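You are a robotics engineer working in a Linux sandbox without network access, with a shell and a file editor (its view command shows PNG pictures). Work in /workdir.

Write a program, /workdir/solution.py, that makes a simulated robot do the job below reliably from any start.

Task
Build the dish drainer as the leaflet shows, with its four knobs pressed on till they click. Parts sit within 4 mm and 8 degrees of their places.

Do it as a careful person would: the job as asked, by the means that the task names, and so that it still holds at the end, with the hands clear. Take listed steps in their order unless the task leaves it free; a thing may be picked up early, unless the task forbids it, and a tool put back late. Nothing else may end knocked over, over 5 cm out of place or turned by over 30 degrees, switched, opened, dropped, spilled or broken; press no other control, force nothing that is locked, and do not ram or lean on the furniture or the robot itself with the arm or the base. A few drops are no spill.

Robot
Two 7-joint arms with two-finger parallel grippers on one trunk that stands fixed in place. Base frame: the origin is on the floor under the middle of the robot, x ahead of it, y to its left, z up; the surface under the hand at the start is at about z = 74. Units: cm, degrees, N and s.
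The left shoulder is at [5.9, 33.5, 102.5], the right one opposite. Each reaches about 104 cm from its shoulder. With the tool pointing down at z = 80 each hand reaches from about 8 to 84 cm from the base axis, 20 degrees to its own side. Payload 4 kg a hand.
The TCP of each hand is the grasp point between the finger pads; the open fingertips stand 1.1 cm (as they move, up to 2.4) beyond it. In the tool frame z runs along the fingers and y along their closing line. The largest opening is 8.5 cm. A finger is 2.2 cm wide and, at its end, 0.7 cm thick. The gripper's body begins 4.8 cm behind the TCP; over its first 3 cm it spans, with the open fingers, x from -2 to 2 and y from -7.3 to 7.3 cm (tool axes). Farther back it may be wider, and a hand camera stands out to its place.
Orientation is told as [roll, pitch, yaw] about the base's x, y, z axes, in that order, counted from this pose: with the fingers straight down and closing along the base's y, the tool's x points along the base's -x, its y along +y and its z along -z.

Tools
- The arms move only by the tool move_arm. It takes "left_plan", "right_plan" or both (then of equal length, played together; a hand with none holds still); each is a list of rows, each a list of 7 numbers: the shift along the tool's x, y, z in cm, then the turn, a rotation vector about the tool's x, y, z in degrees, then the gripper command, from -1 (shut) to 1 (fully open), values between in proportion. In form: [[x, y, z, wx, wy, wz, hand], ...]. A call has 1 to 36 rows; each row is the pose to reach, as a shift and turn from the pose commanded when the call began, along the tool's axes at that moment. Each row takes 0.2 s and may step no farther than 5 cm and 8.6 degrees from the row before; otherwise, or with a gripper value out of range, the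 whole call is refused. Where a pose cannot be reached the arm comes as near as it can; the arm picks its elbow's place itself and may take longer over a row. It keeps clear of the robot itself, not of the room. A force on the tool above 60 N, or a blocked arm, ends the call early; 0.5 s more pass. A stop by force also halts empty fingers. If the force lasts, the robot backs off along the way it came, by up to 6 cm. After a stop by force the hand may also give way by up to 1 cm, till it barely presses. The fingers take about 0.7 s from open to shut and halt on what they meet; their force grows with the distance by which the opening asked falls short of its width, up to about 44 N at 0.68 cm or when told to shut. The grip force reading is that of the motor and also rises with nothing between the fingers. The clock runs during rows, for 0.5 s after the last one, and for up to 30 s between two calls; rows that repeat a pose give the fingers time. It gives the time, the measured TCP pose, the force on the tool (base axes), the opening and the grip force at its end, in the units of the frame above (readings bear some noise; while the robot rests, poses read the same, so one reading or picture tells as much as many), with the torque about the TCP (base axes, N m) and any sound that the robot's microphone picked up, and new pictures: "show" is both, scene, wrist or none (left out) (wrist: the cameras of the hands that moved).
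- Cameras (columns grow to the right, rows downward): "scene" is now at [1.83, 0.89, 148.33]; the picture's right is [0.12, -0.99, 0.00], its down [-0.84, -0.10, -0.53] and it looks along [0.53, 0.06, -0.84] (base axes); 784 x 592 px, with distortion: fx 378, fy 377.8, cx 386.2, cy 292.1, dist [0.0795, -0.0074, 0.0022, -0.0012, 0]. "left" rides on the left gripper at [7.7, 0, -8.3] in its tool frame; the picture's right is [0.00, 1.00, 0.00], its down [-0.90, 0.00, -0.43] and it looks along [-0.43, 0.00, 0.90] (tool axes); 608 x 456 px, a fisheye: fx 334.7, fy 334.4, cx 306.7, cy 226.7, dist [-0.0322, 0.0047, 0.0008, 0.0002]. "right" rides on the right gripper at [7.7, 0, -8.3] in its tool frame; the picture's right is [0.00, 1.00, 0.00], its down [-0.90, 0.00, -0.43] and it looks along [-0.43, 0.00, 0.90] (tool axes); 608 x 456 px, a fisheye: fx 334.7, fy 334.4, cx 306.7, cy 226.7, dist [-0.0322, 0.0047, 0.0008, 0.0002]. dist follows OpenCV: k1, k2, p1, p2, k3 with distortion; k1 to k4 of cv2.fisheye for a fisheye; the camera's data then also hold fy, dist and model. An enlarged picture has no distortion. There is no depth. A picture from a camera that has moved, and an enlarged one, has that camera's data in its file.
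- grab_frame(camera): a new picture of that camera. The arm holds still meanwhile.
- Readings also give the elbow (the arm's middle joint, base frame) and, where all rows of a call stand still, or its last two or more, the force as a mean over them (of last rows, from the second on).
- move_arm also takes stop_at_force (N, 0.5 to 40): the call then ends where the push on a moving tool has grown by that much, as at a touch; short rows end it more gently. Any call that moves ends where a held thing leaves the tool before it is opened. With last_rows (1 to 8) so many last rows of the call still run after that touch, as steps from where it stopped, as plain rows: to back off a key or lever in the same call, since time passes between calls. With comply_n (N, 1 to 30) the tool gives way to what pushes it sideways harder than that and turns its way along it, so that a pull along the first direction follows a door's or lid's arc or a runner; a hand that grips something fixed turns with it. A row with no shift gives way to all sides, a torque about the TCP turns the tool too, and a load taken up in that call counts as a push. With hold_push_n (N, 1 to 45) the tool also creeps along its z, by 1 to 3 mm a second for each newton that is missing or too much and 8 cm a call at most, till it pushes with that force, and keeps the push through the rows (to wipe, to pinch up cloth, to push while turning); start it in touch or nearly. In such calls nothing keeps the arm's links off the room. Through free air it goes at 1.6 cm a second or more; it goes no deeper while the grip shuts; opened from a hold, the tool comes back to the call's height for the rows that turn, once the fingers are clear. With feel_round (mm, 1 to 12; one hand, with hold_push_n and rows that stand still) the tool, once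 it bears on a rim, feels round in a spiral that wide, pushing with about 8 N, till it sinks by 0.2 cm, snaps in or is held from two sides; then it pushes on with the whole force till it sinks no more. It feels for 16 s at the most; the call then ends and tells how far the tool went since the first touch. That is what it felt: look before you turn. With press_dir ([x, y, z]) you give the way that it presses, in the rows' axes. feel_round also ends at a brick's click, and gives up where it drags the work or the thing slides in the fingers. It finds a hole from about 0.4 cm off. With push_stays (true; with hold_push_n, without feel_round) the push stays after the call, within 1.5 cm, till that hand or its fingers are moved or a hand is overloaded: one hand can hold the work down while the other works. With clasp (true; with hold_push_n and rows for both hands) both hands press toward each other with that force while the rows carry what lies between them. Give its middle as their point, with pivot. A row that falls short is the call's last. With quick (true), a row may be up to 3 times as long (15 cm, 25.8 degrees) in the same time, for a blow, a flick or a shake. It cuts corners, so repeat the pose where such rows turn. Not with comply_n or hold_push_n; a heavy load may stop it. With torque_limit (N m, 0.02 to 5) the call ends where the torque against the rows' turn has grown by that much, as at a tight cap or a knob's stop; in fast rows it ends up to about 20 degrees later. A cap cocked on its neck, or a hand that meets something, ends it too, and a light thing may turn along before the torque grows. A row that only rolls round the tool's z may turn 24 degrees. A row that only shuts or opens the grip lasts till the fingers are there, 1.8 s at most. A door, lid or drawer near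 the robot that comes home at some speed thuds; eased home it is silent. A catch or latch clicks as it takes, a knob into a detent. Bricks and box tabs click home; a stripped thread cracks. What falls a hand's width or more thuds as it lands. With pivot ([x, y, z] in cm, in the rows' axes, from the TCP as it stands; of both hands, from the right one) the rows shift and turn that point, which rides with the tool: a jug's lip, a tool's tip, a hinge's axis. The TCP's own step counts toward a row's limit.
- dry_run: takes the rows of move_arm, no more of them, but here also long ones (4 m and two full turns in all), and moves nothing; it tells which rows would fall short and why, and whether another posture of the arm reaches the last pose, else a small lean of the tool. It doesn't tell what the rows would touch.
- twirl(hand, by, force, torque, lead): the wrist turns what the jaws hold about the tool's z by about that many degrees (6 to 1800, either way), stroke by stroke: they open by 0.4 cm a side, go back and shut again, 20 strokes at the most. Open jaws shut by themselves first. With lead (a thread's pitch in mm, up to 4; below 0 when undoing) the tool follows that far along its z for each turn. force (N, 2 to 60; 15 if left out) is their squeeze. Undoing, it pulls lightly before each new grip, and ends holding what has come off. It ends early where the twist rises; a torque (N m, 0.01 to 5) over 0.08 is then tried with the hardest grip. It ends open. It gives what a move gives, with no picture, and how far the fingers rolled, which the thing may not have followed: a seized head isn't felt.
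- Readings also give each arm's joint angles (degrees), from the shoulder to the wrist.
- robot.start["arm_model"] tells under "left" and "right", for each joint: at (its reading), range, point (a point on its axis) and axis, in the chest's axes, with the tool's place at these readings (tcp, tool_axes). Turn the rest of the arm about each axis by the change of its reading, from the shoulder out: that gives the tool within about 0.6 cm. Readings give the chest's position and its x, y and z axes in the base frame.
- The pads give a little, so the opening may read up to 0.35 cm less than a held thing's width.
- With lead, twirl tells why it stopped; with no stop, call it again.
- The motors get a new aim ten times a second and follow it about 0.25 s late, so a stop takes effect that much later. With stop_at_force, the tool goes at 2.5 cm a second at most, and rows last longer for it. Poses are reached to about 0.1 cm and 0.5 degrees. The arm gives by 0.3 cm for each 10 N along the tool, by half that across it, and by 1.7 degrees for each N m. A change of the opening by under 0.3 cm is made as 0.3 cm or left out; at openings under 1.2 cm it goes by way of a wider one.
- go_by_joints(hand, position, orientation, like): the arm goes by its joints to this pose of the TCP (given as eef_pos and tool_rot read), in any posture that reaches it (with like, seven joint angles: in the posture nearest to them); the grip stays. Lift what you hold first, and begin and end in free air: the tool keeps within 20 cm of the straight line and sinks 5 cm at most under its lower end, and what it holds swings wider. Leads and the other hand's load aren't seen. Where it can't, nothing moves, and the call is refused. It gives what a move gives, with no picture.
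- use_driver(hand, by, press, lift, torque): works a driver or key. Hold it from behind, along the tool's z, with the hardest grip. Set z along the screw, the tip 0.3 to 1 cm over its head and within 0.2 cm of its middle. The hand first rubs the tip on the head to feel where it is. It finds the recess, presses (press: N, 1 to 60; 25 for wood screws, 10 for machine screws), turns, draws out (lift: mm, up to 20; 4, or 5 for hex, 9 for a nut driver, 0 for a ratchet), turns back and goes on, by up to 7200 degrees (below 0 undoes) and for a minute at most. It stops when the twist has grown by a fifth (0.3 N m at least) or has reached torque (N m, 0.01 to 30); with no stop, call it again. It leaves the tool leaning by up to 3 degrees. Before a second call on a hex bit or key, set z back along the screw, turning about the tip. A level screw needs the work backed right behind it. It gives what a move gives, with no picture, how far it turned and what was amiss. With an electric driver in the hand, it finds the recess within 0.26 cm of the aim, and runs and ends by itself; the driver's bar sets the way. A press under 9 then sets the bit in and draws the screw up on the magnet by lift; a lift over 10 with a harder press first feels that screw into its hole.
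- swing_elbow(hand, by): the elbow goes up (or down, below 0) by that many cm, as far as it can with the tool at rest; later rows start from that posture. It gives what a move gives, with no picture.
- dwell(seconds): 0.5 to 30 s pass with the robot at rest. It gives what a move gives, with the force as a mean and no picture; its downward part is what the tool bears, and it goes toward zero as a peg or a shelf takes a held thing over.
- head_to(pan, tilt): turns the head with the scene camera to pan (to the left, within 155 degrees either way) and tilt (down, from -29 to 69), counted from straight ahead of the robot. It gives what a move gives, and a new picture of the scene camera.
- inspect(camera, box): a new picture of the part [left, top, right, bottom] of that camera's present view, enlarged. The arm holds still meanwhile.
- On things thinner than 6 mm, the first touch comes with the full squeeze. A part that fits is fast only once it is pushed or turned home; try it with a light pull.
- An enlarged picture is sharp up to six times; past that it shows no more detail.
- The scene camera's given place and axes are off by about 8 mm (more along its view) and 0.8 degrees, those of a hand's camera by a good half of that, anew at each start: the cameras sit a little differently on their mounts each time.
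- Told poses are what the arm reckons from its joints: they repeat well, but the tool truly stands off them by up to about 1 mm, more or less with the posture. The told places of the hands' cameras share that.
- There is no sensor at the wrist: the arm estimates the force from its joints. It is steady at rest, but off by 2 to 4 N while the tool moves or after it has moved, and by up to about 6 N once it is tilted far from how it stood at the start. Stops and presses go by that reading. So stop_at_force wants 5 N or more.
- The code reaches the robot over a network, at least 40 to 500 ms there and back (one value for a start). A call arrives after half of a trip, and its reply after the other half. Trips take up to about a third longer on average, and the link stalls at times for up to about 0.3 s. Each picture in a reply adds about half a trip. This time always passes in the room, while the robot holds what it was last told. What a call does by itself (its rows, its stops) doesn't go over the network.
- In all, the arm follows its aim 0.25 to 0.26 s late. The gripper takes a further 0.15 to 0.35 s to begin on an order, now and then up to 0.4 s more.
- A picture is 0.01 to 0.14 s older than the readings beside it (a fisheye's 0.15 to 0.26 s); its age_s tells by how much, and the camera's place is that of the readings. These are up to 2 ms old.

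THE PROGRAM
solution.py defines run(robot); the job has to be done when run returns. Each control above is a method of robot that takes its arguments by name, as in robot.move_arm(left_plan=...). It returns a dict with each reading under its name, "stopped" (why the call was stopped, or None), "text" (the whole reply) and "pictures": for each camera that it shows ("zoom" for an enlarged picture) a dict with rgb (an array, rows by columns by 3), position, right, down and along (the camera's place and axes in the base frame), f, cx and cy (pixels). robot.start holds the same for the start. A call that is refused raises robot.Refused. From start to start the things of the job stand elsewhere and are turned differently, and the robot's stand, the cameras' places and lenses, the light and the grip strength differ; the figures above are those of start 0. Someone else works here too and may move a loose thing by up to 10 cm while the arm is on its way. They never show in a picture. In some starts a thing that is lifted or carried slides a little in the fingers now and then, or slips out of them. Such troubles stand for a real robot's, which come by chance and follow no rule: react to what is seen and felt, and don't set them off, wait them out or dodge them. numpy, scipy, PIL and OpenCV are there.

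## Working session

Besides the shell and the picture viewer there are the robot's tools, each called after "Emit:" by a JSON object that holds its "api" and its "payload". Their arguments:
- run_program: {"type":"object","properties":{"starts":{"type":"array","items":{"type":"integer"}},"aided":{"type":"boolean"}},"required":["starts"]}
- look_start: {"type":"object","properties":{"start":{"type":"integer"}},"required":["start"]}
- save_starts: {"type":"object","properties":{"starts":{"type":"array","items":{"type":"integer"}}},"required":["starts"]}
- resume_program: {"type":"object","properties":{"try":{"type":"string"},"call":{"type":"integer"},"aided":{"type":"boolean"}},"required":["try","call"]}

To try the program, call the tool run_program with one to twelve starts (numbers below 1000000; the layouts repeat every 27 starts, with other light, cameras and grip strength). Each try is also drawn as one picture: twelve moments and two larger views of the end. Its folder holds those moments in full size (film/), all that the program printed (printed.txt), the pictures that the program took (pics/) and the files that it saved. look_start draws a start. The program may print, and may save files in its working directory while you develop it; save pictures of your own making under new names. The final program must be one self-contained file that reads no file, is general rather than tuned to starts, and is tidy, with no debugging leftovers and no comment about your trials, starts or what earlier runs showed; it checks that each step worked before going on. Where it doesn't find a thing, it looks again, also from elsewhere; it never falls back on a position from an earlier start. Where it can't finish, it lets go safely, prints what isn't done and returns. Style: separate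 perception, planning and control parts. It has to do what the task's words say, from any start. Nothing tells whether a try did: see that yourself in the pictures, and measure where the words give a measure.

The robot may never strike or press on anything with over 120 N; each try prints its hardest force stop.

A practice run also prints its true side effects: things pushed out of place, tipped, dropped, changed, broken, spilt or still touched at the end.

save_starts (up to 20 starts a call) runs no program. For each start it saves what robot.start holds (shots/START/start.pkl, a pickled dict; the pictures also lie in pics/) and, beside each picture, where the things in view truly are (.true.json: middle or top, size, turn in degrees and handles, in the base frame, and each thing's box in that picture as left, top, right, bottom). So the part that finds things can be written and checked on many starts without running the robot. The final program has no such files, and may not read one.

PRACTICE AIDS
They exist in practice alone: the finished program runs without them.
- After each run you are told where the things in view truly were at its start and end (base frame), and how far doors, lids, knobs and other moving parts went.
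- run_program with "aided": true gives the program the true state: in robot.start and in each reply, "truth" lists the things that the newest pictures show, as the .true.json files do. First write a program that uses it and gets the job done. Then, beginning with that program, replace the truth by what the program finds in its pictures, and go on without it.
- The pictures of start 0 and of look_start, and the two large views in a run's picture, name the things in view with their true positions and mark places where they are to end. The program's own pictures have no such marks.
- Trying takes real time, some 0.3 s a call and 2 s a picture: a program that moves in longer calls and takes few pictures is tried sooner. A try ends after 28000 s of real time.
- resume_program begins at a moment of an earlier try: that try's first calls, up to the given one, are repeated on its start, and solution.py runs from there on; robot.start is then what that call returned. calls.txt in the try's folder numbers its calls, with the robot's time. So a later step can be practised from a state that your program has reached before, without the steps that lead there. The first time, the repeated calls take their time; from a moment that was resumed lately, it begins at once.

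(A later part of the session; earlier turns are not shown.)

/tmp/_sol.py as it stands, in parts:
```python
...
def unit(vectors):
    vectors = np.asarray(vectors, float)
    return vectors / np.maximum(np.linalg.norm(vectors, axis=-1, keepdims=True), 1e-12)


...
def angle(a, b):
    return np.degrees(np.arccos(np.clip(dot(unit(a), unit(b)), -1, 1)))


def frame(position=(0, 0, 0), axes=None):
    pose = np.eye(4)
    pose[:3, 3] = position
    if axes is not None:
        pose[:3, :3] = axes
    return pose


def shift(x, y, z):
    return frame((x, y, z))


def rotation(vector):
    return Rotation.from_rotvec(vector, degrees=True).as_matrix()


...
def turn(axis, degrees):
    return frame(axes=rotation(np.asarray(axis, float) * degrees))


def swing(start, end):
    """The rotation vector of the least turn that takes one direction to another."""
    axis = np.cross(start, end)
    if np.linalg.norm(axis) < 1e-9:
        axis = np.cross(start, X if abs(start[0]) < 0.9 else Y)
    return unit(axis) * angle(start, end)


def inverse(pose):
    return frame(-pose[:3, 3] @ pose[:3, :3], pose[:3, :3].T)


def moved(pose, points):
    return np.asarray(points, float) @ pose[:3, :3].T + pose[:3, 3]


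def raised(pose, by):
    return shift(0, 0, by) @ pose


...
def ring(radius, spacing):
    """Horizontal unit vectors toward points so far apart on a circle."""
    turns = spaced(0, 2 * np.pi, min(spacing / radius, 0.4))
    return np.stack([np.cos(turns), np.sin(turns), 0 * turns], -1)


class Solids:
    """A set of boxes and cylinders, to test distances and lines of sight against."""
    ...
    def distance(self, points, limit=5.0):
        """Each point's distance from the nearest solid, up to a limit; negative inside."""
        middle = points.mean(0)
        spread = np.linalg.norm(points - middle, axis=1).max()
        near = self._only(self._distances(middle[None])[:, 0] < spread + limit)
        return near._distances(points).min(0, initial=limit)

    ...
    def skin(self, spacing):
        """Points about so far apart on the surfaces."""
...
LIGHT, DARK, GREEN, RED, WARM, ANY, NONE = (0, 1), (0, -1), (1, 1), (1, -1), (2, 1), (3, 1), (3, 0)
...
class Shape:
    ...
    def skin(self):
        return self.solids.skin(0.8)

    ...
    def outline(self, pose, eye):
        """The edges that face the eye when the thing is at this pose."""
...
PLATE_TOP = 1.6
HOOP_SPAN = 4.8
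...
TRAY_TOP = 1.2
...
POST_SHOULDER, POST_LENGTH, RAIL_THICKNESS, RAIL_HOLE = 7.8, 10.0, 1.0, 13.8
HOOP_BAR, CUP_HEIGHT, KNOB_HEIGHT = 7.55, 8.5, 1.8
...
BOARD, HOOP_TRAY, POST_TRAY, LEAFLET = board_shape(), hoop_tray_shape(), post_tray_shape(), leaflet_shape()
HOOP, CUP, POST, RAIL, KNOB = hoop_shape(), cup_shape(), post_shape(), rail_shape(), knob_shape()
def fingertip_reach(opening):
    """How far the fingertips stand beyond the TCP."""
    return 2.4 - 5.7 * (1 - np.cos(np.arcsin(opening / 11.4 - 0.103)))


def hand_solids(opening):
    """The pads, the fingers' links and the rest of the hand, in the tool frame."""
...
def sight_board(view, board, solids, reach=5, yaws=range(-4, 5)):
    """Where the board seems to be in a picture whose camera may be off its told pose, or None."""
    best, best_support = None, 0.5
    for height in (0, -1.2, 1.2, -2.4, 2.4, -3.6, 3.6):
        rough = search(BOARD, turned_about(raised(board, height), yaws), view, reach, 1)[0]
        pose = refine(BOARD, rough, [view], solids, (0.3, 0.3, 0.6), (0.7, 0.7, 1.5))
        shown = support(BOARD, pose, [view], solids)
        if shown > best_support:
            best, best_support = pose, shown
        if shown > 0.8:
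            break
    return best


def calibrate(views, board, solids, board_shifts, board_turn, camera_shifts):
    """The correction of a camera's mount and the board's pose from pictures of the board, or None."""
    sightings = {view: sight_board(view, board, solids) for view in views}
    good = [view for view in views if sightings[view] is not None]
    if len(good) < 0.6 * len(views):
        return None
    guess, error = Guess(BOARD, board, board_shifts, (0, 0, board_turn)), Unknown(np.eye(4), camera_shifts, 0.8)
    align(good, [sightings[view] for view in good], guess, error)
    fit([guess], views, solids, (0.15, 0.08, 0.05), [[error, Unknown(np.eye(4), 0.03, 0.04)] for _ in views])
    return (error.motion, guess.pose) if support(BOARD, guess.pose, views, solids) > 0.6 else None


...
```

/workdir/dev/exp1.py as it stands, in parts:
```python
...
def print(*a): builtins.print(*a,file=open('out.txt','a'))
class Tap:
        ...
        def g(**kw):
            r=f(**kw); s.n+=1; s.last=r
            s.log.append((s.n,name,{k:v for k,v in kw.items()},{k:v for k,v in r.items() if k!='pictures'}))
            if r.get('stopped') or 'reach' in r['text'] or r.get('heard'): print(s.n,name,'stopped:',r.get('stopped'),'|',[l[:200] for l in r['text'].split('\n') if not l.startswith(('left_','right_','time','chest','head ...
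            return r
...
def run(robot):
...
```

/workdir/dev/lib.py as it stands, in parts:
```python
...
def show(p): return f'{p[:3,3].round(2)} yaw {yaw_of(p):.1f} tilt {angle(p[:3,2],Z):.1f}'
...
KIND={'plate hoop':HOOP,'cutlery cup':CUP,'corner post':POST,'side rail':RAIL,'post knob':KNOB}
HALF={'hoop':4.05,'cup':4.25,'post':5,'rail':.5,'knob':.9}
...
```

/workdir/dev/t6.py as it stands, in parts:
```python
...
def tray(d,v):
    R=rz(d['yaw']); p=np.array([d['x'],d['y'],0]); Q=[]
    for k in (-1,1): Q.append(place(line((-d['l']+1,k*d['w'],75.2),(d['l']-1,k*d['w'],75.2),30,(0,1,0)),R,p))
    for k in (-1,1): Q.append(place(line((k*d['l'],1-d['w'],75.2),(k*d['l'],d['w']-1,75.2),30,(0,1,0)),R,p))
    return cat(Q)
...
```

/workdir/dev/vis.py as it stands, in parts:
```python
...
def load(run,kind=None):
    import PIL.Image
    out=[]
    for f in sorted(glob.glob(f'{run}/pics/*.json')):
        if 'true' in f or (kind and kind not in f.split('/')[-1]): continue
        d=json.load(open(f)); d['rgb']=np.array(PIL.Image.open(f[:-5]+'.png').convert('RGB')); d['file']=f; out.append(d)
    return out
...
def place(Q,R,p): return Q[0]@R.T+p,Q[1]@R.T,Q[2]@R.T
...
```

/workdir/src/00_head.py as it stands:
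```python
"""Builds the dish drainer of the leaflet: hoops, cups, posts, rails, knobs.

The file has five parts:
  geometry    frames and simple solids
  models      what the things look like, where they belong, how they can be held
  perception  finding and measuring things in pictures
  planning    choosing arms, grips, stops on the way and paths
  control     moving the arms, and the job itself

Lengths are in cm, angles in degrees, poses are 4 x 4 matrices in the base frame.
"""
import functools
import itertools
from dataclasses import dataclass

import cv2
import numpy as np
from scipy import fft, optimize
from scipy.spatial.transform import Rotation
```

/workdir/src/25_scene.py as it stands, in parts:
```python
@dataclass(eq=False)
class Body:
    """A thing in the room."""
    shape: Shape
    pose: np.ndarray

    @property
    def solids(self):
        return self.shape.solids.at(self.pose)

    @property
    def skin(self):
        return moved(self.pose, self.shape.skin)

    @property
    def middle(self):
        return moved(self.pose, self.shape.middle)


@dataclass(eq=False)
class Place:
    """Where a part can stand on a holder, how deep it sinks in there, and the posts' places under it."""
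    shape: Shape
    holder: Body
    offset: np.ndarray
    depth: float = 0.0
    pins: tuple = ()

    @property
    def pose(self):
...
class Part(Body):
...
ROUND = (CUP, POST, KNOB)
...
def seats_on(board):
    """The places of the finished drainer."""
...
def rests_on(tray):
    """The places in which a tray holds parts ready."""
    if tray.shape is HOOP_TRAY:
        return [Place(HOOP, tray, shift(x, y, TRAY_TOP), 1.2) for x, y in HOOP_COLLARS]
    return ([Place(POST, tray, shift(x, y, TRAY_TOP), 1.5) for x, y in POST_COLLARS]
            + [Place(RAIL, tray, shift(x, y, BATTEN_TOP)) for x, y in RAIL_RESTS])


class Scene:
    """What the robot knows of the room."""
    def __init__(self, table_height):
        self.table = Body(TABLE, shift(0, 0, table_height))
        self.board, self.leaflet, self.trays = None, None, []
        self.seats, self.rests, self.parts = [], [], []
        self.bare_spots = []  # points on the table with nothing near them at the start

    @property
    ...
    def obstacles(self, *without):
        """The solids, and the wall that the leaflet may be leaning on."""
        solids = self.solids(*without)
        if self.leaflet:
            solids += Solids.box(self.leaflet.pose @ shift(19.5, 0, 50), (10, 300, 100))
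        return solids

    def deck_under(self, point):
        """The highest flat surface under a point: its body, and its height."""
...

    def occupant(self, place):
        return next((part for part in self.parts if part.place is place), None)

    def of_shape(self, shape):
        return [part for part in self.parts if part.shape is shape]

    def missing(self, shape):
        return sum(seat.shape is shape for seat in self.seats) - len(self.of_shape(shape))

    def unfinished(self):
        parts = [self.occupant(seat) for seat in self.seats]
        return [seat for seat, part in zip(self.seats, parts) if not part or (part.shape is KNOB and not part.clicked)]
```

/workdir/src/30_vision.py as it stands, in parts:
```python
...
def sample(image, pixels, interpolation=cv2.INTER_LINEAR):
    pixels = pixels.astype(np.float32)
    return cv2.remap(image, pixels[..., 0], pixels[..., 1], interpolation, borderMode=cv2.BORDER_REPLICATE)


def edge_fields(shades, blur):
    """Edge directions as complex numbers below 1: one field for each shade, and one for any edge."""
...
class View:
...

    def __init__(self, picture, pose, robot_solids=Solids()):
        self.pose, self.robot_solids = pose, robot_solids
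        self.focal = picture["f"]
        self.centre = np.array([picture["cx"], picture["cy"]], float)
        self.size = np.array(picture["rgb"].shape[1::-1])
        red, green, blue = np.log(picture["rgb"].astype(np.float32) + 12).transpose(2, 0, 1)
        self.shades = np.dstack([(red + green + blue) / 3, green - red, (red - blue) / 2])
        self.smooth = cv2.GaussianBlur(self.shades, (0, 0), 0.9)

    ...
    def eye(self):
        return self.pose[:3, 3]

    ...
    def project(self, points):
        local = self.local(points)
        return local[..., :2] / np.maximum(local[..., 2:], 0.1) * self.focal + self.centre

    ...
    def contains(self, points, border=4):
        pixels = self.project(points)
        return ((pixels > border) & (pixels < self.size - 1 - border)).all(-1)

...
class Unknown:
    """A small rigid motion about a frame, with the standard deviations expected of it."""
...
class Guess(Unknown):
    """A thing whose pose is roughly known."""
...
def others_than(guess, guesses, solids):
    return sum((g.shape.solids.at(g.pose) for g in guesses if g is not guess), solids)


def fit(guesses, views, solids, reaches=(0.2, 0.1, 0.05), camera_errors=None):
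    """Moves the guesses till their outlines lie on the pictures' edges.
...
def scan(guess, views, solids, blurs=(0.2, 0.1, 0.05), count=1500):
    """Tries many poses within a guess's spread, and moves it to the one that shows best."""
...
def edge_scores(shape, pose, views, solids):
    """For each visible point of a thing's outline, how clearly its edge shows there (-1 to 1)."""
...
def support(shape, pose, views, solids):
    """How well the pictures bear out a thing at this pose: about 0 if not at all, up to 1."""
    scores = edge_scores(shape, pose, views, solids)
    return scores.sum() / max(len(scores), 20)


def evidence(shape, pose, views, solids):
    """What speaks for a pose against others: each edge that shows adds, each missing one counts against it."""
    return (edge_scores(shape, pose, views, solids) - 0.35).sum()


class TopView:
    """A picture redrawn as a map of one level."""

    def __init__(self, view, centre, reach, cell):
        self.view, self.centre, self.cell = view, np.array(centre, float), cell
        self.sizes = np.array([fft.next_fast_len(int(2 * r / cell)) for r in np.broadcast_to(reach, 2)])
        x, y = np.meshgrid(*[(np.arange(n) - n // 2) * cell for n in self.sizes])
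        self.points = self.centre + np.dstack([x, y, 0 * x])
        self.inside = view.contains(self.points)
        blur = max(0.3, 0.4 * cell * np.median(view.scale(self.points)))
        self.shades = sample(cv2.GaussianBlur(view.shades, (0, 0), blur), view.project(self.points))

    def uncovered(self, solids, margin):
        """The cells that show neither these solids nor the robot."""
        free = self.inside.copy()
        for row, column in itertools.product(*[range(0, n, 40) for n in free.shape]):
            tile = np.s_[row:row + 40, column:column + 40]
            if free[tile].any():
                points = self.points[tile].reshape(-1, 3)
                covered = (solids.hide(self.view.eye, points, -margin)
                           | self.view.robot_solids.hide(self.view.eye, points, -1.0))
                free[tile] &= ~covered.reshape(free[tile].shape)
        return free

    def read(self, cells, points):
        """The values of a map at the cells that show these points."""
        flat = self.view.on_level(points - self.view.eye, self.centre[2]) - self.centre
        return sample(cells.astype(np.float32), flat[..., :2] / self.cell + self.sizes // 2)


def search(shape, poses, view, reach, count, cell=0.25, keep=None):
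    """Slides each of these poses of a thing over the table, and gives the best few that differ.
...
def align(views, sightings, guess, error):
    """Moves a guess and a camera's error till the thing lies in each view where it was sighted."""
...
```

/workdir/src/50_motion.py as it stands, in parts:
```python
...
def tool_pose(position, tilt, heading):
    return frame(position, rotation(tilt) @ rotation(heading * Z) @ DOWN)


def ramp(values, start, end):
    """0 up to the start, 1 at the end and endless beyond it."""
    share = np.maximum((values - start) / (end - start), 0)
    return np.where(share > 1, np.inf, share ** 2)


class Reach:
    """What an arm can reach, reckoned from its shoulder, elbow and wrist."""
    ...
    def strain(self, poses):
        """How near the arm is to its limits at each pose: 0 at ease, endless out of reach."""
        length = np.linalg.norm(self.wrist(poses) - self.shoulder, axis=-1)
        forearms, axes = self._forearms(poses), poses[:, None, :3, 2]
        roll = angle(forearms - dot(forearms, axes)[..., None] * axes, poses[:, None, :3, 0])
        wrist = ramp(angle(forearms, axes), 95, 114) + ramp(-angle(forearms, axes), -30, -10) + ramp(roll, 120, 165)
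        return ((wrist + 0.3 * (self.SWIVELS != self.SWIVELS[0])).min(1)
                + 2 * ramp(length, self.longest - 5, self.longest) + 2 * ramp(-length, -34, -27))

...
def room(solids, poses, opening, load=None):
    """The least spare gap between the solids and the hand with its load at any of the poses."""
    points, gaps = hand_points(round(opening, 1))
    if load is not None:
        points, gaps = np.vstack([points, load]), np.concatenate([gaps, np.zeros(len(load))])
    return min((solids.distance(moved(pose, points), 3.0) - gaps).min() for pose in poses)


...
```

View /workdir/dev/o.png

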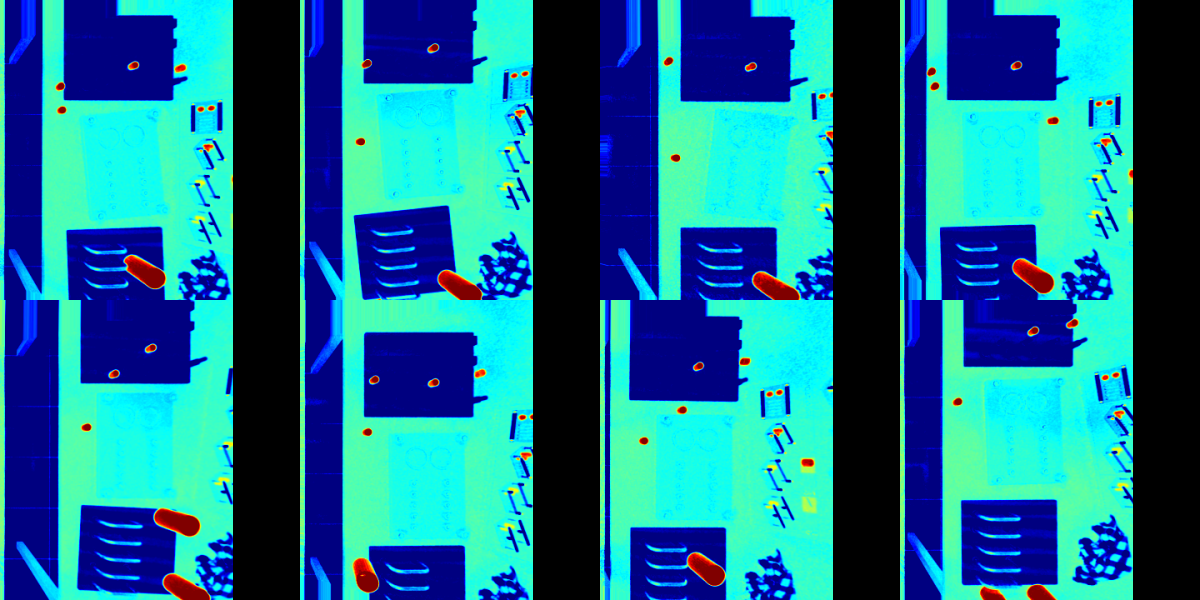

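```bash
cd /workdir; python - <<'E'
s=open('/workdir/src/00_head.py').read()
s=s.replace("import functools\n","import copy\nimport functools\n")
open('/workdir/src/00_head.py','w').write(s)
s=open('/workdir/src/30_vision.py').read()
s=s.replace('''    def __init__(self, picture, pose, robot_solids=Solids()):
        self.pose, self.robot_solids = pose, robot_solids
''','''    def __init__(self, picture, pose, robot_solids=Solids(), white=0.0):
        self.pose, self.robot_solids = pose, robot_solids
        self.doubt = 0.1  # how far the camera may be from this pose
''')
s=s.replace("green - red, (red - blue) / 2])\n","green - red, (red - blue) / 2]) - np.float32(white)\n")
a=s.index('def evidence('); b=s.index('class TopView')
s=s[:a]+'''@dataclass
class Sighting:
    """A pose that was fitted to pictures."""
    pose: np.ndarray
    support: float
    evidence: float  # against other poses: each edge that shows adds to it, each missing one takes away
    seen: float      # how much of the outline was in view, as a share of what one free view shows

    @classmethod
    def of(cls, shape, pose, views, solids):
        scores = edge_scores(shape, pose, views, solids)
        return cls(pose, scores.sum() / max(len(scores), 20), (scores - 0.35).sum(),
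                   len(scores) / len(shape.outline(pose, views[0].eye).points))


def measure(guesses, views, solids):
    """Fits things of which the first is the least well known, and gives a sighting of each."""
    views = [copy.copy(view) for view in views]
    scan(guesses[0], views, others_than(guesses[0], guesses, solids))
    fit(guesses, views, solids, camera_errors=[[Unknown(np.eye(4), view.doubt, 0.04)] for view in views])
    return [Sighting.of(guess.shape, guess.pose, views, others_than(guess, guesses, solids)) for guess in guesses]


def refine(shape, pose, views, solids, shifts, turns, axes=None):
    """The sighting near this pose that fits the pictures best."""
    return measure([Guess(shape, pose, shifts, turns, frame(moved(pose, shape.middle), axes))], views, solids)[0]


'''+s[b:]
open('/workdir/src/30_vision.py','w').write(s)
s=open('/workdir/src/25_scene.py').read()
s=s.replace("self.leaflet.pose @ shift(19.5, 0, 50), (10, 300, 100)","shift(19, 0, 50) @ frame(self.leaflet.pose[:3, 3]), (10, 300, 100)")
s=s.replace('''        self.bare_spots = []  # points on the table with nothing near them at the start
''','''        self.bare_spots = []  # points of the table, each with the radius of bare table round it
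''')
s=s.replace('''    def occupant(self, place):''','''    def floor(self, point):
        return self.deck_under(point)[1]

    def occupant(self, place):''')
open('/workdir/src/25_scene.py','w').write(s)
E
cat > src/40_finding.py <<'E'
# ======================================================================================
# Perception: finding the things
# ======================================================================================

def turned_about(pose, yaws):
    return [frame(pose[:3, 3], rotation(yaw * Z) @ pose[:3, :3]) for yaw in yaws]


def find_standing(shape, view, middle, reach, yaws):
    """Sightings of a large thing that stands on the table, the best first."""
    sightings = [refine(shape, pose, [view], Solids(), (0.5, 0.5, 0), (0, 0, 2))
                 for rough in search(shape, turned_about(frame(middle), yaws), view, reach, 3, cell=0.4)
                 for pose in search(shape, turned_about(rough, range(-4, 5)), view, 4, 1)]
    return sorted(sightings, key=lambda sighting: -sighting.support)


def find_leaflet(view, middle, reach):
    best = find_standing(LEAFLET, view, middle, reach, range(-45, 46, 3))[0]
    return Body(LEAFLET, best.pose) if best.support > 0.25 else None


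def find_tray(shape, view, middle, reach):
    """A tray, turned the way in which the parts on it show best; or None."""
    def showing(tray):
        parts = [support(rest.shape, rest.pose, [view], tray.solids) for rest in rests_on(tray)]
        return support(shape, tray.pose, [view], Solids()) + np.mean(parts)

    trays = [Body(shape, pose) for sighting in find_standing(shape, view, middle, reach, range(0, 180, 3))
             for pose in turned_about(sighting.pose, (0, 180)) if sighting.support > 0.4]
    return max(trays, key=showing, default=None)


def sight_board(view, board, solids, reach=5, yaws=range(-4, 5)):
    """Where the board seems to be in a picture whose camera may be off its told pose, or None."""
    sightings = []
    for height in (0, -1.2, 1.2, -2.4, 2.4, -3.6, 3.6):
        rough = search(BOARD, turned_about(raised(board, height), yaws), view, reach, 1)[0]
        sightings.append(refine(BOARD, rough, [view], solids, (0.3, 0.3, 0.6), (0.7, 0.7, 1.5)))
        if sightings[-1].support > 0.8:
            break
    best = max(sightings, key=lambda sighting: sighting.support)
    return best.pose if best.support > 0.5 else None


def calibrate(views, board, solids, board_shifts, board_turn, camera_shifts):
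    """The correction of a camera's mount and the board's pose from pictures of the board, or None."""
    sightings = {view: sight_board(view, board, solids) for view in views}
    good = [view for view in views if sightings[view] is not None]
    if len(good) < 0.6 * len(views):
        return None
    guess, error = Guess(BOARD, board, board_shifts, (0, 0, board_turn)), Unknown(np.eye(4), camera_shifts, 0.8)
    align(good, [sightings[view] for view in good], guess, error)
    fit([guess], views, solids, (0.15, 0.08, 0.05), [[error, Unknown(np.eye(4), 0.03, 0.04)] for _ in views])
    return (error.motion, guess.pose) if support(BOARD, guess.pose, views, solids) > 0.6 else None


def shades_of_board(view, board):
    """What white looks like to a camera."""
    points = moved(board, [(x, y, PLATE_TOP) for x in range(-12, 13) for y in (-7, 0, 7)])
    return np.median(sample(view.smooth, view.project(points[None, view.contains(points)]))[0], axis=0)


def raised_things(scene):
    """The solids of the known things that may hide a part."""
    return sum((body.solids for body in (*scene.parts, scene.leaflet) if body), Solids())


def bare_spots(top, scene):
    """Points of the table, each with the radius of bare table round it."""
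    plain = (np.abs(top.shades) < (0.9, 0.07, 0.12)).all(-1) & top.uncovered(raised_things(scene), 0.3)
    radii = cv2.distanceTransform(np.pad(plain, 1).astype(np.uint8), cv2.DIST_L2, 5)[1:-1, 1:-1] * top.cell
    sparse = np.s_[::round(3 / top.cell), ::round(3 / top.cell)]
    return [(point, radius) for point, radius in zip(top.points[sparse].reshape(-1, 3), radii[sparse].ravel())
            if radius > 3]


def unexplained(shape, top, scene, earlier=None):
    """The cells of a map that may show a part that is not yet known: green ones, or those that have changed."""
    if shape in (CUP, KNOB):
        marked = top.shades[..., 1] > 0.1
    elif earlier is None:
        marked = np.abs(edge_fields(top.shades, 0.8)[..., ANY[0]]) > 0.5
    else:
        change = cv2.GaussianBlur(top.shades - earlier.shades, (0, 0), 0.7)
        marked = np.linalg.norm(change - cv2.GaussianBlur(change, (0, 0), 2.5 / top.cell), axis=-1) > 0.09
    return marked & top.uncovered(raised_things(scene), 0.25)


def likely_spots(shape, top, marked, near, count):
    """Where most cells are marked within a part's size, the nearer to a point the better."""
    size = min(shape.radius, 6.0)
    density = cv2.GaussianBlur(marked.astype(np.float32), (0, 0), 0.5 * size / top.cell)
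    density[density < (0.3 if shape is CUP else 0.06)] = 0
    if near is not None:
        density /= 1 + np.linalg.norm(top.points[..., :2] - near[:2], axis=-1) / 10
    spots = []
    while len(spots) < count and density.any():
        spot = top.points[np.unravel_index(np.argmax(density), density.shape)]
        density[np.linalg.norm(top.points - spot, axis=-1) < 1.4 * size] = 0
        spots.append(spot)
    return spots


def tipped(degrees):
    return [rotation(a * Y) @ Z for a in degrees]


# Which way is up, in a part's own frame, when it rests on something flat and when it leans.
RESTING = {HOOP: [Y, Z], CUP: [Z, X, -Z], POST: [Z, X], RAIL: [Z, Y], KNOB: [Z, X]}
LEANING = {
    HOOP: [rotation(a * Y) @ rotation(b * X) @ Y for b in (18, 36, 54, 72, 90)
           for a in np.linspace(0, 360, int(20 * np.sin(np.radians(b))), endpoint=False)],
    CUP: tipped(range(18, 180, 18)),
    POST: tipped(range(15, 181, 15)),
    RAIL: [rotation(roll * X) @ up for up in tipped((0, 7, 15, 25)) for roll in (-45, 0, 45)],
    KNOB: tipped((30, 60)),
}


def laid_down(shape, up, yaw, point, floor):
    """The pose of a part with its middle over a point and its lowest point on a floor."""
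    axes = rotation(yaw * Z) @ rotation(swing(up, Z))
    middle = (*point[:2], floor + (shape.middle @ up - (shape.skin @ up).min()))
    return frame(middle - axes @ shape.middle, axes)


def locate(shape, ups, views, spot, reach, floor, solids, keep=None):
    """Sightings of a part near a spot with one of these directions up, the best first."""
    step = np.degrees((0.7 if len(ups) <= 3 else 1.3) / max(shape.radius, 2.5))
    poses = [laid_down(shape, up, yaw, spot, floor) for up in ups
             for yaw in ([0] if shape in ROUND and abs(up[2]) > 0.99 else np.arange(0, 360, step))]
    sight = rotation(swing(Z, views[0].eye - spot))
    sightings = [refine(shape, pose, views, solids, (0.35, 0.35, 1.0), min(step, 10), sight)
                 for pose in search(shape, poses, views[0], reach, 6, min(0.25, shape.radius / 10), keep)]
    return sorted(sightings, key=lambda sighting: -sighting.evidence)


def either_way(shape, pose):
    """A pose, and for a round part the one with its ends exchanged."""
    over = frame(shape.middle) @ turn(Y, 180) @ frame(-shape.middle)
    return [pose, pose @ over] if shape in ROUND else [pose]


def come_to_rest(shape, pose, scene):
    """The pose set flat on the surface under the part if it is nearly so, else None."""
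    up, middle = pose[2, :3], moved(pose, shape.middle)
    if shape in ROUND:
        ups = [Z, -Z, unit(up * (1, 1, 0))]
    else:
        ups = [sign * way for way in RESTING[shape] for sign in (1, -1)]
    flat = min(ups, key=lambda way: angle(way, up))
    axes = rotation(swing(pose[:3, :3] @ flat, Z)) @ pose[:3, :3]
    rested = laid_down(shape, flat, 0, middle, scene.floor(middle))
    height = moved(rested, shape.middle)[2]
    if np.radians(angle(flat, up)) * shape.radius > 0.2 or abs(height - middle[2]) > 0.3:
        return None
    return frame((*middle[:2], height) - axes @ shape.middle, axes)
E
cat > src/55_grips.py <<'E'
# ======================================================================================
# Planning: grips, stops on the way, viewpoints
# ======================================================================================

@dataclass(eq=False)
class Grip:
    """A way to hold a part."""
    tool: np.ndarray    # the tool's pose in the part's frame
    anchor: np.ndarray  # the point of the part between the pads
    width: float
    spare: float        # how much wider the fingers open
    cost: float
    firm: bool          # good for putting the part into its seat


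def grip(anchor, closing, lean, bite, width, spare, cost=0.0, firm=True, roll=np.eye(3)):
    """Fingers that lean about their closing line and end by the bite beyond the anchor."""
    along, closing = roll @ rotation(lean * closing) @ -Z, roll @ closing
    tool = frame(anchor + (bite - fingertip_reach(width)) * along,
                 np.array([np.cross(closing, along), closing, along]).T)
    return Grip(tool, np.array(anchor, float), width, spare, cost, firm)


def both_leans(table):
    return [(sign * lean, *rest) for lean, *rest in table for sign in {1, -1 if lean else 1}]


def shallow_bite(radius, lean):
    """The deepest bite that leaves a finger's corner above the surface on which a rod lies."""
    return (radius - 0.08 - 1.1 * abs(np.cos(np.radians(lean)))) / abs(np.sin(np.radians(lean)))


def hoop_grips():
    grips = [grip((0, 0, HOOP_BAR), Y, lean, bite, 1.0, 1.4, abs(roll) / 45 + (bite < 0.9), abs(roll) < 60,
                  rotation(roll * X))
             for roll in (0, 25, -25, 50, -50, 70, -70, 90, -90, 115, -115) for lean in (0, 15, -15, 30, -30)
             for bite in ([0.95, 0.42] if lean == 0 else [0.95])]
    grips += [grip((HOOP_SPAN, 0, 3.6), side * X, lean, bite, 1.0, 1.6, 1.5 + (bite < 0.9), roll=rotation(roll * Z))
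              for lean in (45, -45, 60, -60, 90, -90, 120, -120) for side in (1, -1)
              for roll in (0, 30, -30, 60, -60, 90)
              for bite in ([0.9, shallow_bite(0.5, lean)] if roll == 0 else [0.9])]
    return [g for g in grips if room(HOOP.solids, [g.tool], g.width + g.spare) > 0]


def cup_grips():
    table = [(0, 7.0, 1.6), (15, 6.6, 1.4), (30, 6.3, 1.3), (45, 5.3, 1.2), (60, 5.0, 1.2), (90, 4.2, 1.2),
             (135, 3.2, 1.2)]
    return [grip(height * Z, Y, lean, bite, 5.6, 1.9, firm=abs(lean) <= 45) for lean, height, bite in both_leans(table)]


def post_grips():
    table = [(0, 6.6, 1.2), (15, 6.5, 1.2), (30, 6.2, 1.1), (45, 5.6, 1.0), (60, 5.0, 1.0), (90, 4.2, 1.0),
             (135, 2.6, 1.0)]
    table += [(lean, 4.4, shallow_bite(0.8, lean)) for lean in (45, 60, 90, 120, 135)]
    return [grip(height * Z, Y, lean, bite, 1.6, 1.9, cost=float(bite < 0.9))
            for lean, height, bite in both_leans(table)]


def rail_grips():
    table = [(0, 1.0), (0, 0.4), (15, 0.8), (15, 0.15), (30, 0.6)]
    grips = [grip((x, 0, 0.5), Y, lean, bite, 2.4, 1.5, abs(x) / 8 + (bite < 0.5))
             for lean, bite in both_leans(table) for x in (0, 3, -3, 6, -6, 11, -11)]
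    return grips + [grip((x, 0, 0.5), Y, 0, 1.0, 1.0, 1.6, 2.0, False, rotation(roll * X))
                    for roll in (90, -90) for x in (0, 5, -5)]


def knob_grips():
    table = [(0, 0.55), (15, 0.45), (30, 0.26), (45, 0.05), (60, 0.5), (75, 0.7), (90, 0.9), (105, 0.7),
             (120, 0.5), (135, 0.05), (150, 0.26), (165, 0.45)]
    return [grip(0.9 * Z, Y, lean, bite, 2.2, 1.8, cost=(bite < 0.4) + 1.5 * (lean != 0), firm=abs(lean) <= 15)
            for lean, bite in both_leans(table) + [(180, 0.55)]]


GRIPS = {HOOP: hoop_grips(), CUP: cup_grips(), POST: post_grips(), RAIL: rail_grips(), KNOB: knob_grips()}
APPROACH = 7.0  # from how far the fingers come straight at a part
HOVER = 1.2     # how far a part is held over what it goes into


def equivalents(shape, pose):
    """The poses in which a part looks and fits the same as in this one."""
    if shape is RAIL and pose[2, 2] < -0.5:
        pose = pose @ shift(0, 0, RAIL_THICKNESS) @ turn(X, 180)
    if shape in ROUND and abs(pose[2, 2]) < 0.999:
        pose = pose @ turn(Z, np.degrees(np.arctan2(pose[2, 1], pose[2, 0])))
    return np.array([pose @ turn(Z, spin) for spin in range(0, 360, 15 if shape in ROUND else 180)])


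def flat_places(part, scene):
    """Free spots on the table and the trays where a part can be stood or laid down."""
    shape, solids = part.shape, scene.obstacles(part)
    radius = min(shape.radius, 6.0) + 0.7
    grid = [(x, y, TRAY_TOP) for x in range(-12, 13, 3) for y in range(-9, 10, 3)]
    points = [point for tray in scene.trays for point in moved(tray.pose, grid)]
    points += [point for point, bare in scene.bare_spots if bare > radius + 2.5]
    spots, places = [], []
    for point in points:
        deck, floor = scene.deck_under(point)
        edge = np.vstack([r * ring(radius, 1.0) for r in (radius, radius / 2, 0)]) + (*point[:2], floor + 0.6)
        if (deck is not scene.board and all(np.linalg.norm(point - spot) > 5.5 for spot in spots)
                and solids.distance(edge).min() > 0.5 and all(scene.floor(p) == floor for p in edge[::6])):
            spots.append(point)
            poses = [laid_down(shape, Z, 0, point, floor)] if shape in (CUP, KNOB) else []
            poses += [laid_down(shape, {HOOP: Y, RAIL: Z}.get(shape, X), yaw, point, floor) for yaw in range(0, 360, 45)]
            places += [Place(shape, deck, inverse(deck.pose) @ pose) for pose in poses]
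    return places


@dataclass
class Hold:
    """A hand on a part: where the part is, how wide the fingers open, and which way the part can leave."""
    pose: np.ndarray
    opening: float
    way_out: np.ndarray
    cost: float
    blockers: list


@dataclass
class Leg:
    """One carry: a part is taken and set down."""
    part: Part
    place: Place
    side: str
    grip: Grip
    pick: Hold
    put: Hold
    cost: float  # of the whole route that begins with this leg


def check_hold(part, pose, place, grip, scene, movable):
    """Whether there is room to bring the hand to a part at this pose and to take the part away."""
    tool = pose @ grip.tool
    depth = place.depth if place else 0.0
    free = [other for other in scene.parts if other is not part and not (depth and other.place)]

    def fit_among(solids, loose_solids):
        ways = [Z] if depth else [Z, -tool[:3, 2]]
        for (way, spare) in itertools.product(ways, (grip.spare, grip.spare / 2)):
            lifts = [frame(way * (depth + rise)) for rise in (HOVER, 3.5)]
            hand = min(room(solids, [tool @ shift(0, 0, -back) for back in (0, 2, 4, APPROACH)], grip.width + spare),
                       room(solids, [tool] + [lift @ tool for lift in lifts], grip.width))
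            if hand > 0 and all(loose_solids.distance(moved(lift @ pose, part.shape.skin)).min() > -0.2
                                for lift in [frame(0.4 * way)] + lifts):
                return Hold(pose, grip.width + spare, way, 0.6 * (spare < grip.spare) + 0.6 * (way[2] < 1), [])
        return None

    def fit_without(others):
        return fit_among(scene.obstacles(part, *others), sum((p.solids for p in free if p not in others), Solids()))

    hold = fit_without([])
    if hold or not movable or not fit_without(movable):
        return hold
    blockers = list(movable)
    for other in movable:
        if fit_without([p for p in blockers if p is not other]):
            blockers.remove(other)
    hold = fit_without(blockers)
    hold.blockers, hold.cost = blockers, hold.cost + 10 * len(blockers)
    return hold


class Planner:
    """Chooses arms, grips and stops on the way that bring a part to a place."""
    LEG_COST, MOST_LEGS, STEEPEST = 4.0, 4, 64.0

    def __init__(self, scene, reaches):
        self.scene, self.reaches = scene, reaches
        self.shunned = []  # (side, tool pose, cost) where things went wrong

    def effort(self, side, tools):
        """The cost of holding the tool at each of these poses."""
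        tilts = angle(tools[:, :3, 2], -Z)
        costs = np.where(tilts < self.STEEPEST, 1.5 * (tilts / 45) ** 2, np.inf)
        costs[np.isfinite(costs)] += self.reaches[side].strain(tools[np.isfinite(costs)])
        for _, tool, cost in (entry for entry in self.shunned if entry[0] == side):
            alike = (np.einsum("nij,ij->n", tools[:, :3, :3], tool[:3, :3]) > 2.9)
            costs[alike & (np.linalg.norm(tools[:, :3, 3] - tool[:3, 3], axis=1) < 2)] += cost
        return costs

    def _route(self, costs, tolls, goals):
        """The cheapest way from node 0 to a goal, as its cost and (node, hold) for each pick and put."""
        arrived = np.where(np.arange(len(costs)) == 0, 0.0, np.inf)
        best, layers = (np.inf, []), []
        for _ in range(self.MOST_LEGS):
            taking = arrived[:, None] + costs
            putting = taking.min(0) + costs + self.LEG_COST + tolls[:, None]
            arrived = putting.min(1)
            layers.append((taking.argmin(0), putting.argmin(1)))
            node = goals[np.argmin(arrived[goals])]
            if arrived[node] < best[0]:
                best = (arrived[node], [])
                for sources, holds in reversed(layers):
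                    best[1][:0] = [(sources[holds[node]], holds[node]), (node, holds[node])]
                    node = best[1][0][0]
        return best

    def first_leg(self, part, goals, stops=(), movable=()):
        """The first carry of the cheapest route of a part to one of the goals, or None."""
        shape, grips, places = part.shape, GRIPS[part.shape], [part.place, *stops, *goals]
        poses = np.array([equivalents(shape, pose) for pose in [part.pose] + [place.pose for place in places[1:]]])
        tools = poses[:, None] @ np.array([g.tool for g in grips])[:, None]
        costs = np.concatenate([self.effort(side, tools.reshape(-1, 4, 4)).reshape(tools.shape[:3])
                                + np.array([g.cost / 2 for g in grips])[:, None] for side in self.reaches], 1)
        holds = list(itertools.product(self.reaches, grips))
        seats = [node for node, place in enumerate(places) if node and place in self.scene.seats]
        costs[np.ix_(seats, [not g.firm for _, g in holds])] = np.inf
        tolls = 0.02 * sum(np.linalg.norm(poses[:, 0, :2, 3] - poses[end, 0, :2, 3], axis=1) for end in (0, -1))
        cheapest, checked = costs.min(-1), {}
        while True:
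            cost, route = self._route(cheapest, tolls, np.arange(len(places) - len(goals), len(places)))
            route = [(node, hold, np.argmin(costs[node, hold])) for node, hold in route]
            key = next((key for key in route if key not in checked), None)
            if key is None:
                break
            node, hold, spin = key
            checked[key] = check_hold(part, poses[node, spin], places[node], holds[hold][1], self.scene, movable)
            costs[key] += checked[key].cost if checked[key] else np.inf
            cheapest[node, hold] = costs[node, hold].min()
        if not route:
            return None
        return Leg(part, places[route[1][0]], *holds[route[0][1]], checked[route[0]], checked[route[1]], cost)

    def stops(self, part):
        scene = self.scene
        holders = [place for place in scene.rests + scene.seats if place.shape is part.shape and not scene.occupant(place)]
        return [place for place in holders if not place.pins] + flat_places(part, scene)

    def next_leg(self, parts, seats):
        """The next carry toward filling one of these seats, the hardest to reach first; or None."""
        def hardness(seat):
            tools = equivalents(seat.shape, seat.pose) @ GRIPS[seat.shape][0].tool
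            return min(9.0, self.effort(nearest, tools).min()) + 0.01 * seat.pose[0, 3] + 0.02 * np.linalg.norm(
                seat.pose[:3, 3] - middle)

        def cheapest(legs):
            return min((leg for leg in legs if leg), key=lambda leg: leg.cost + 2 * bool(leg.part.place), default=None)

        middle = np.mean([part.middle for part in parts], axis=0)
        nearest = min(self.reaches, key=lambda side: np.linalg.norm(self.reaches[side].shoulder - middle))
        for seat in sorted(seats, key=hardness, reverse=True):
            leg = cheapest(self.first_leg(part, [seat]) for part in parts)
            if not leg or leg.cost > 2.5 * self.LEG_COST:
                leg = cheapest(self.first_leg(part, [seat], [s for s in self.stops(part) if s is not seat])
                               for part in parts)
            if leg:
                return leg
        return None


def viewpoints(reach, mount, point, distance):
    """Tool poses within reach from which the hand's camera sees a point from this far, with their strains."""
    tilts = [0 * X] + [tilt * way for tilt in (22, 44) for way in ring(1, 1)[::2]]
    poses = np.array([tool_pose((0, 0, 0), tilt, heading) for tilt in tilts for heading in range(0, 360, 30)])
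    cameras = poses @ mount
    poses[:, :3, 3] = point - distance * cameras[:, :3, :3] @ unit([0, -0.2, 1]) - cameras[:, :3, 3]
    return [(pose, strain) for pose, strain in zip(poses, reach.strain(poses)) if strain < 1.5]
E
python - <<'E'
s=open('/workdir/src/50_motion.py').read()
s=s.replace("ramp(roll, 120, 165)\n","ramp(roll, 120, 165)\n        wrist += roll / 1000\n")
open('/workdir/src/50_motion.py','w').write(s)
E
cat > dev/plan_test.py <<'E'
exec(open('/workdir/dev/lib.py').read())
def truth_scene(n):
    st=pickle.load(open(f'/workdir/shots/{n}/start.pkl','rb')); th={}
    for f in glob.glob(f'/workdir/shots/{n}/pics/*.true.json'):
        j=json.load(open(f))
        for t in (j['things'] if isinstance(j,dict) else j): th[(t['name'],tuple(t['centre']))]=t
    th=list(th.values()); sc=Scene(74); b=[t for t in th if 'board' in t['name']][0]
    sc.board=Body(BOARD,frame((*b['centre'][:2],74),rotation(b['yaw']*Z))); sc.seats=seats_on(sc.board)
    sc.leaflet=Body(LEAFLET,shift(b['centre'][0]+18,b['centre'][1],74))
    for kind in ('hoop','post'):
        c=np.array([t['centre'] for t in th if t['name'].endswith(kind)]); u=np.linalg.svd((c-c.mean(0))[:,:2])[2][0]
        if kind=='hoop': u*=np.sign(u[1]); P=frame((*c.mean(0)[:2],74),rotation((np.degrees(np.arctan2(u[1],u[0]))-90)*Z))@shift(6,0,0)
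        else: u*=np.sign(u[0]); P=frame((*c.mean(0)[:2],74),rotation(np.degrees(np.arctan2(u[1],u[0]))*Z))@shift(0,-8.6,0)
        tr=Body(HOOP_TRAY if kind=='hoop' else POST_TRAY,P); sc.trays.append(tr); sc.rests+=rests_on(tr)
    sc.parts=[Part(r.shape,r.pose,r,True) for r in sc.rests]
    for t in th:
        s=KIND.get(t['name'])
        if s in (CUP,KNOB):
            up=rotation(-t['tilt']*Y)@Z if t['tilt']>45 else Z
            if t['tilt']>45: up=X if t['tilt']<135 else -Z
            sc.parts.append(Part(s,laid_down(s,up,t['yaw'],t['centre'],max(sc.floor(t['centre']),t['centre'][2]-(HALF[s.name] if abs(up[2])>.5 else 99))),None,True))
    tr=sc.trays[1]
    for p in [(3.3,2.6,1.2),(-9,2.6,1.2),(10,2.6,1.2)]:
        q=moved(tr.pose,p)
        if sc.missing(KNOB) and all(np.linalg.norm(k.middle-q)>4 for k in sc.parts): sc.parts.append(Part(KNOB,frame(q),None,True))
    bx=b['centre'][0]
    sc.bare_spots=[(np.array([x,y,74.]),min(x-(bx-22),8)) for x in np.arange(bx-19,bx+18,3) for y in np.arange(-55,58,3)]
    return st,sc
def describe(leg,sc):
    T,P=leg.pick.pose@leg.grip.tool,leg.put.pose@leg.grip.tool
    return f"{leg.part.shape.name[0]}{leg.side[0].upper()}{angle(T[:3,2],-Z):.0f}/{angle(P[:3,2],-Z):.0f}{'' if leg.place in sc.seats else '~'}({leg.cost-4:.1f})"
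def one(n):
    st,sc=truth_scene(n); pl=Planner(sc,{s:Reach(st,s) for s in ('left','right')}); out=[]; t0=time.time()
    for i in range(40):
        un=sc.unfinished()
        if not un: break
        sh=un[0].shape; seats=[s for s in un if s.shape is sh]; parts=[p for p in sc.of_shape(sh) if p.place not in sc.seats]
        leg=pl.next_leg(parts,seats)
        if not leg: out.append(f'STUCK {[show(p.pose) for p in parts]}'); break
        d=describe(leg,sc)
        if leg.cost>5.8: out.append(d)
        leg.part.pose=leg.put.pose; leg.part.place=leg.place if leg.place in sc.seats+sc.rests else None; leg.part.clicked=True
    print(n,i,f'{time.time()-t0:.0f}s',' '.join(out),flush=True)
if __name__=='__main__':
    print({s.name:len(g) for s,g in GRIPS.items()})
    import multiprocessing as mp
    mp.Pool(2).map(one,[int(a) for a in sys.argv[1:]] or range(27),1)
E
export OMP_NUM_THREADS=1; timeout 550 python dev/plan_test.py
```

```text
{'hoop': 146, 'cup': 13, 'post': 23, 'rail': 62, 'knob': 24}
0 15 42s cL45/45(3.9) kR0/0(2.3) STUCK ['[ 58.41 -37.06  75.08] yaw -11.0 tilt 90.0', '[ 37.66 -19.89  75.08] yaw 79.0 tilt 90.0']
1 16 43s STUCK ['[29.97 -8.78 75.08] yaw -36.0 tilt 90.0']
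2 17 3s 
3 17 3s 
4 17 3s 
5 17 3s rR15/15(2.0)
6 17 38s rL30/30(2.7) kR15/15(2.2) kR15/15(2.2)
8 16 20s STUCK ['[ 24.   -23.2   75.65] yaw 103.0 tilt 180.0']
7 17 59s kL15/15(2.2)
10 18 12s cL0/0~(9.8) cL45/45(4.2) kL0/0(2.0)
11 17 4s 
12 17 7s 
9 17 58s kR15/15(2.1)
14 17 3s 
13 16 51s STUCK ['[ 26.2  -15.2   75.65] yaw 144.0 tilt 180.0']
16 17 4s 
17 18 26s rR15/15(2.0) kR45/45~(11.6)
15 15 125s STUCK ['[ 38.9  -11.9   75.65] yaw 57.0 tilt 180.0', '[ 57.71 -27.1   75.08] yaw -75.0 tilt 90.0']
19 17 5s 
20 17 4s 
21 16 30s STUCK ['[ 66.89 -13.44  75.08] yaw 169.0 tilt 90.0']
22 17 55s kR15/15(2.1)
18 19 180s kL45/45~(23.1) kR45/45~(10.7)
23 17 11s kL15/15(2.5)
24 17 5s 
26 17 4s 
```

```bash
cd /workdir; export OMP_NUM_THREADS=1; cat > dev/t18.py <<'E'
__name__='x'
exec(open('/workdir/dev/plan_test.py').read())
import cProfile,pstats
cProfile.run('one(13)','/tmp/p'); pstats.Stats('/tmp/p').sort_stats('cumtime').print_stats(14)
print([len(s.skin(sp)) for s,sp in zip(hand_solids(4.0),(0.6,1.2,2.5,1.6))])
st,sc=truth_scene(13); pl=Planner(sc,{s:Reach(st,s) for s in ('left','right')})
k=[p for p in sc.of_shape(KNOB) if p.pose[2,2]<0][0]; S=pl.stops(k); print(len(S))
for g in GRIPS[KNOB]:
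    E=equivalents(KNOB,k.pose); c=[pl.effort(s,E@g.tool) for s in ('left','right')]
    if np.isfinite(c).any(): print(round(angle(g.tool[:3,2],-Z)),np.isfinite(c).sum(1),sum(bool(check_hold(k,e,None,g,sc,())) for e,x in zip(E,np.min(c,0)) if np.isfinite(x)))
for pp in S[:9]:
  for g in GRIPS[KNOB]:
    if round(angle(g.tool[:3,2],-Z)) in (45,135):
      E=equivalents(KNOB,pp.pose); c=[pl.effort(s,E@g.tool) for s in ('left','right')]
      print(sum(bool(check_hold(k,e,pp,g,sc,())) for e,x in zip(E,np.min(c,0)) if np.isfinite(x)),end=' ')
  print(show(pp.pose))
E
python dev/t18.py 2>&1 | cut -c1-150
```

```text
13 16 48s STUCK ['[ 26.2  -15.2   75.65] yaw 144.0 tilt 180.0']
Fri Dec 25 08:48:42 2026    /tmp/p

         1286248 function calls (1281670 primitive calls) in 47.631 seconds

   Ordered by: cumulative time
   List reduced from 341 to 14 due to restriction <14>

   ncalls  tottime  percall  cumtime  percall filename:lineno(function)
        1    0.000    0.000   47.631   47.631 {built-in method builtins.exec}
        1    0.000    0.000   47.631   47.631 <string>:1(<module>)
        1    0.000    0.000   47.631   47.631 <string>:32(one)
       17    0.000    0.000   47.616    2.801 /tmp/_sol.py:1392(next_leg)
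 5029/592    0.016    0.000   47.591    0.080 {built-in method builtins.min}
       18    0.000    0.000   47.590    2.644 /tmp/_sol.py:1399(cheapest)
       55    0.000    0.000   47.590    0.865 /tmp/_sol.py:1400(<genexpr>)
       42    0.063    0.002   47.279    1.126 /tmp/_sol.py:1361(first_leg)
      280    0.004    0.000   46.553    0.166 /tmp/_sol.py:1294(check_hold)
      280    0.004    0.000   46.549    0.166 /tmp/_sol.py:1311(fit_without)
      280    0.041    0.000   46.376    0.166 /tmp/_sol.py:1300(fit_among)
     1780    0.014    0.000   46.274    0.026 /tmp/_sol.py:1118(room)
     8010    0.064    0.000   46.188    0.006 /tmp/_sol.py:1123(<genexpr>)
     6649    0.273    0.000   45.978    0.007 /tmp/_sol.py:144(distance)


[204, 536, 304, 44]
522
120 [15 17] 0
120 [12 17] 0
135 [19 15] 0
135 [18 15] 0
150 [24 14] 0
150 [23 13] 0
165 [24 13] 0
165 [22 11] 0
180 [24  0] 21
1 1 0 0 [31.5 20.  75.2] yaw -0.0 tilt 0.0
0 0 0 0 [32.33 20.   76.28] yaw -0.0 tilt 90.0
0 0 0 0 [32.08 20.59 76.28] yaw 45.0 tilt 90.0
1 1 0 0 [31.5  20.83 76.28] yaw 90.0 tilt 90.0
0 0 0 0 [30.92 20.59 76.28] yaw 135.0 tilt 90.0
0 0 0 0 [30.68 20.   76.28] yaw 180.0 tilt 90.0
0 0 0 0 [30.92 19.42 76.28] yaw -135.0 tilt 90.0
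0 0 1 1 [31.5  19.18 76.28] yaw -90.0 tilt 90.0
0 0 0 0 [32.08 19.42 76.28] yaw -45.0 tilt 90.0
```

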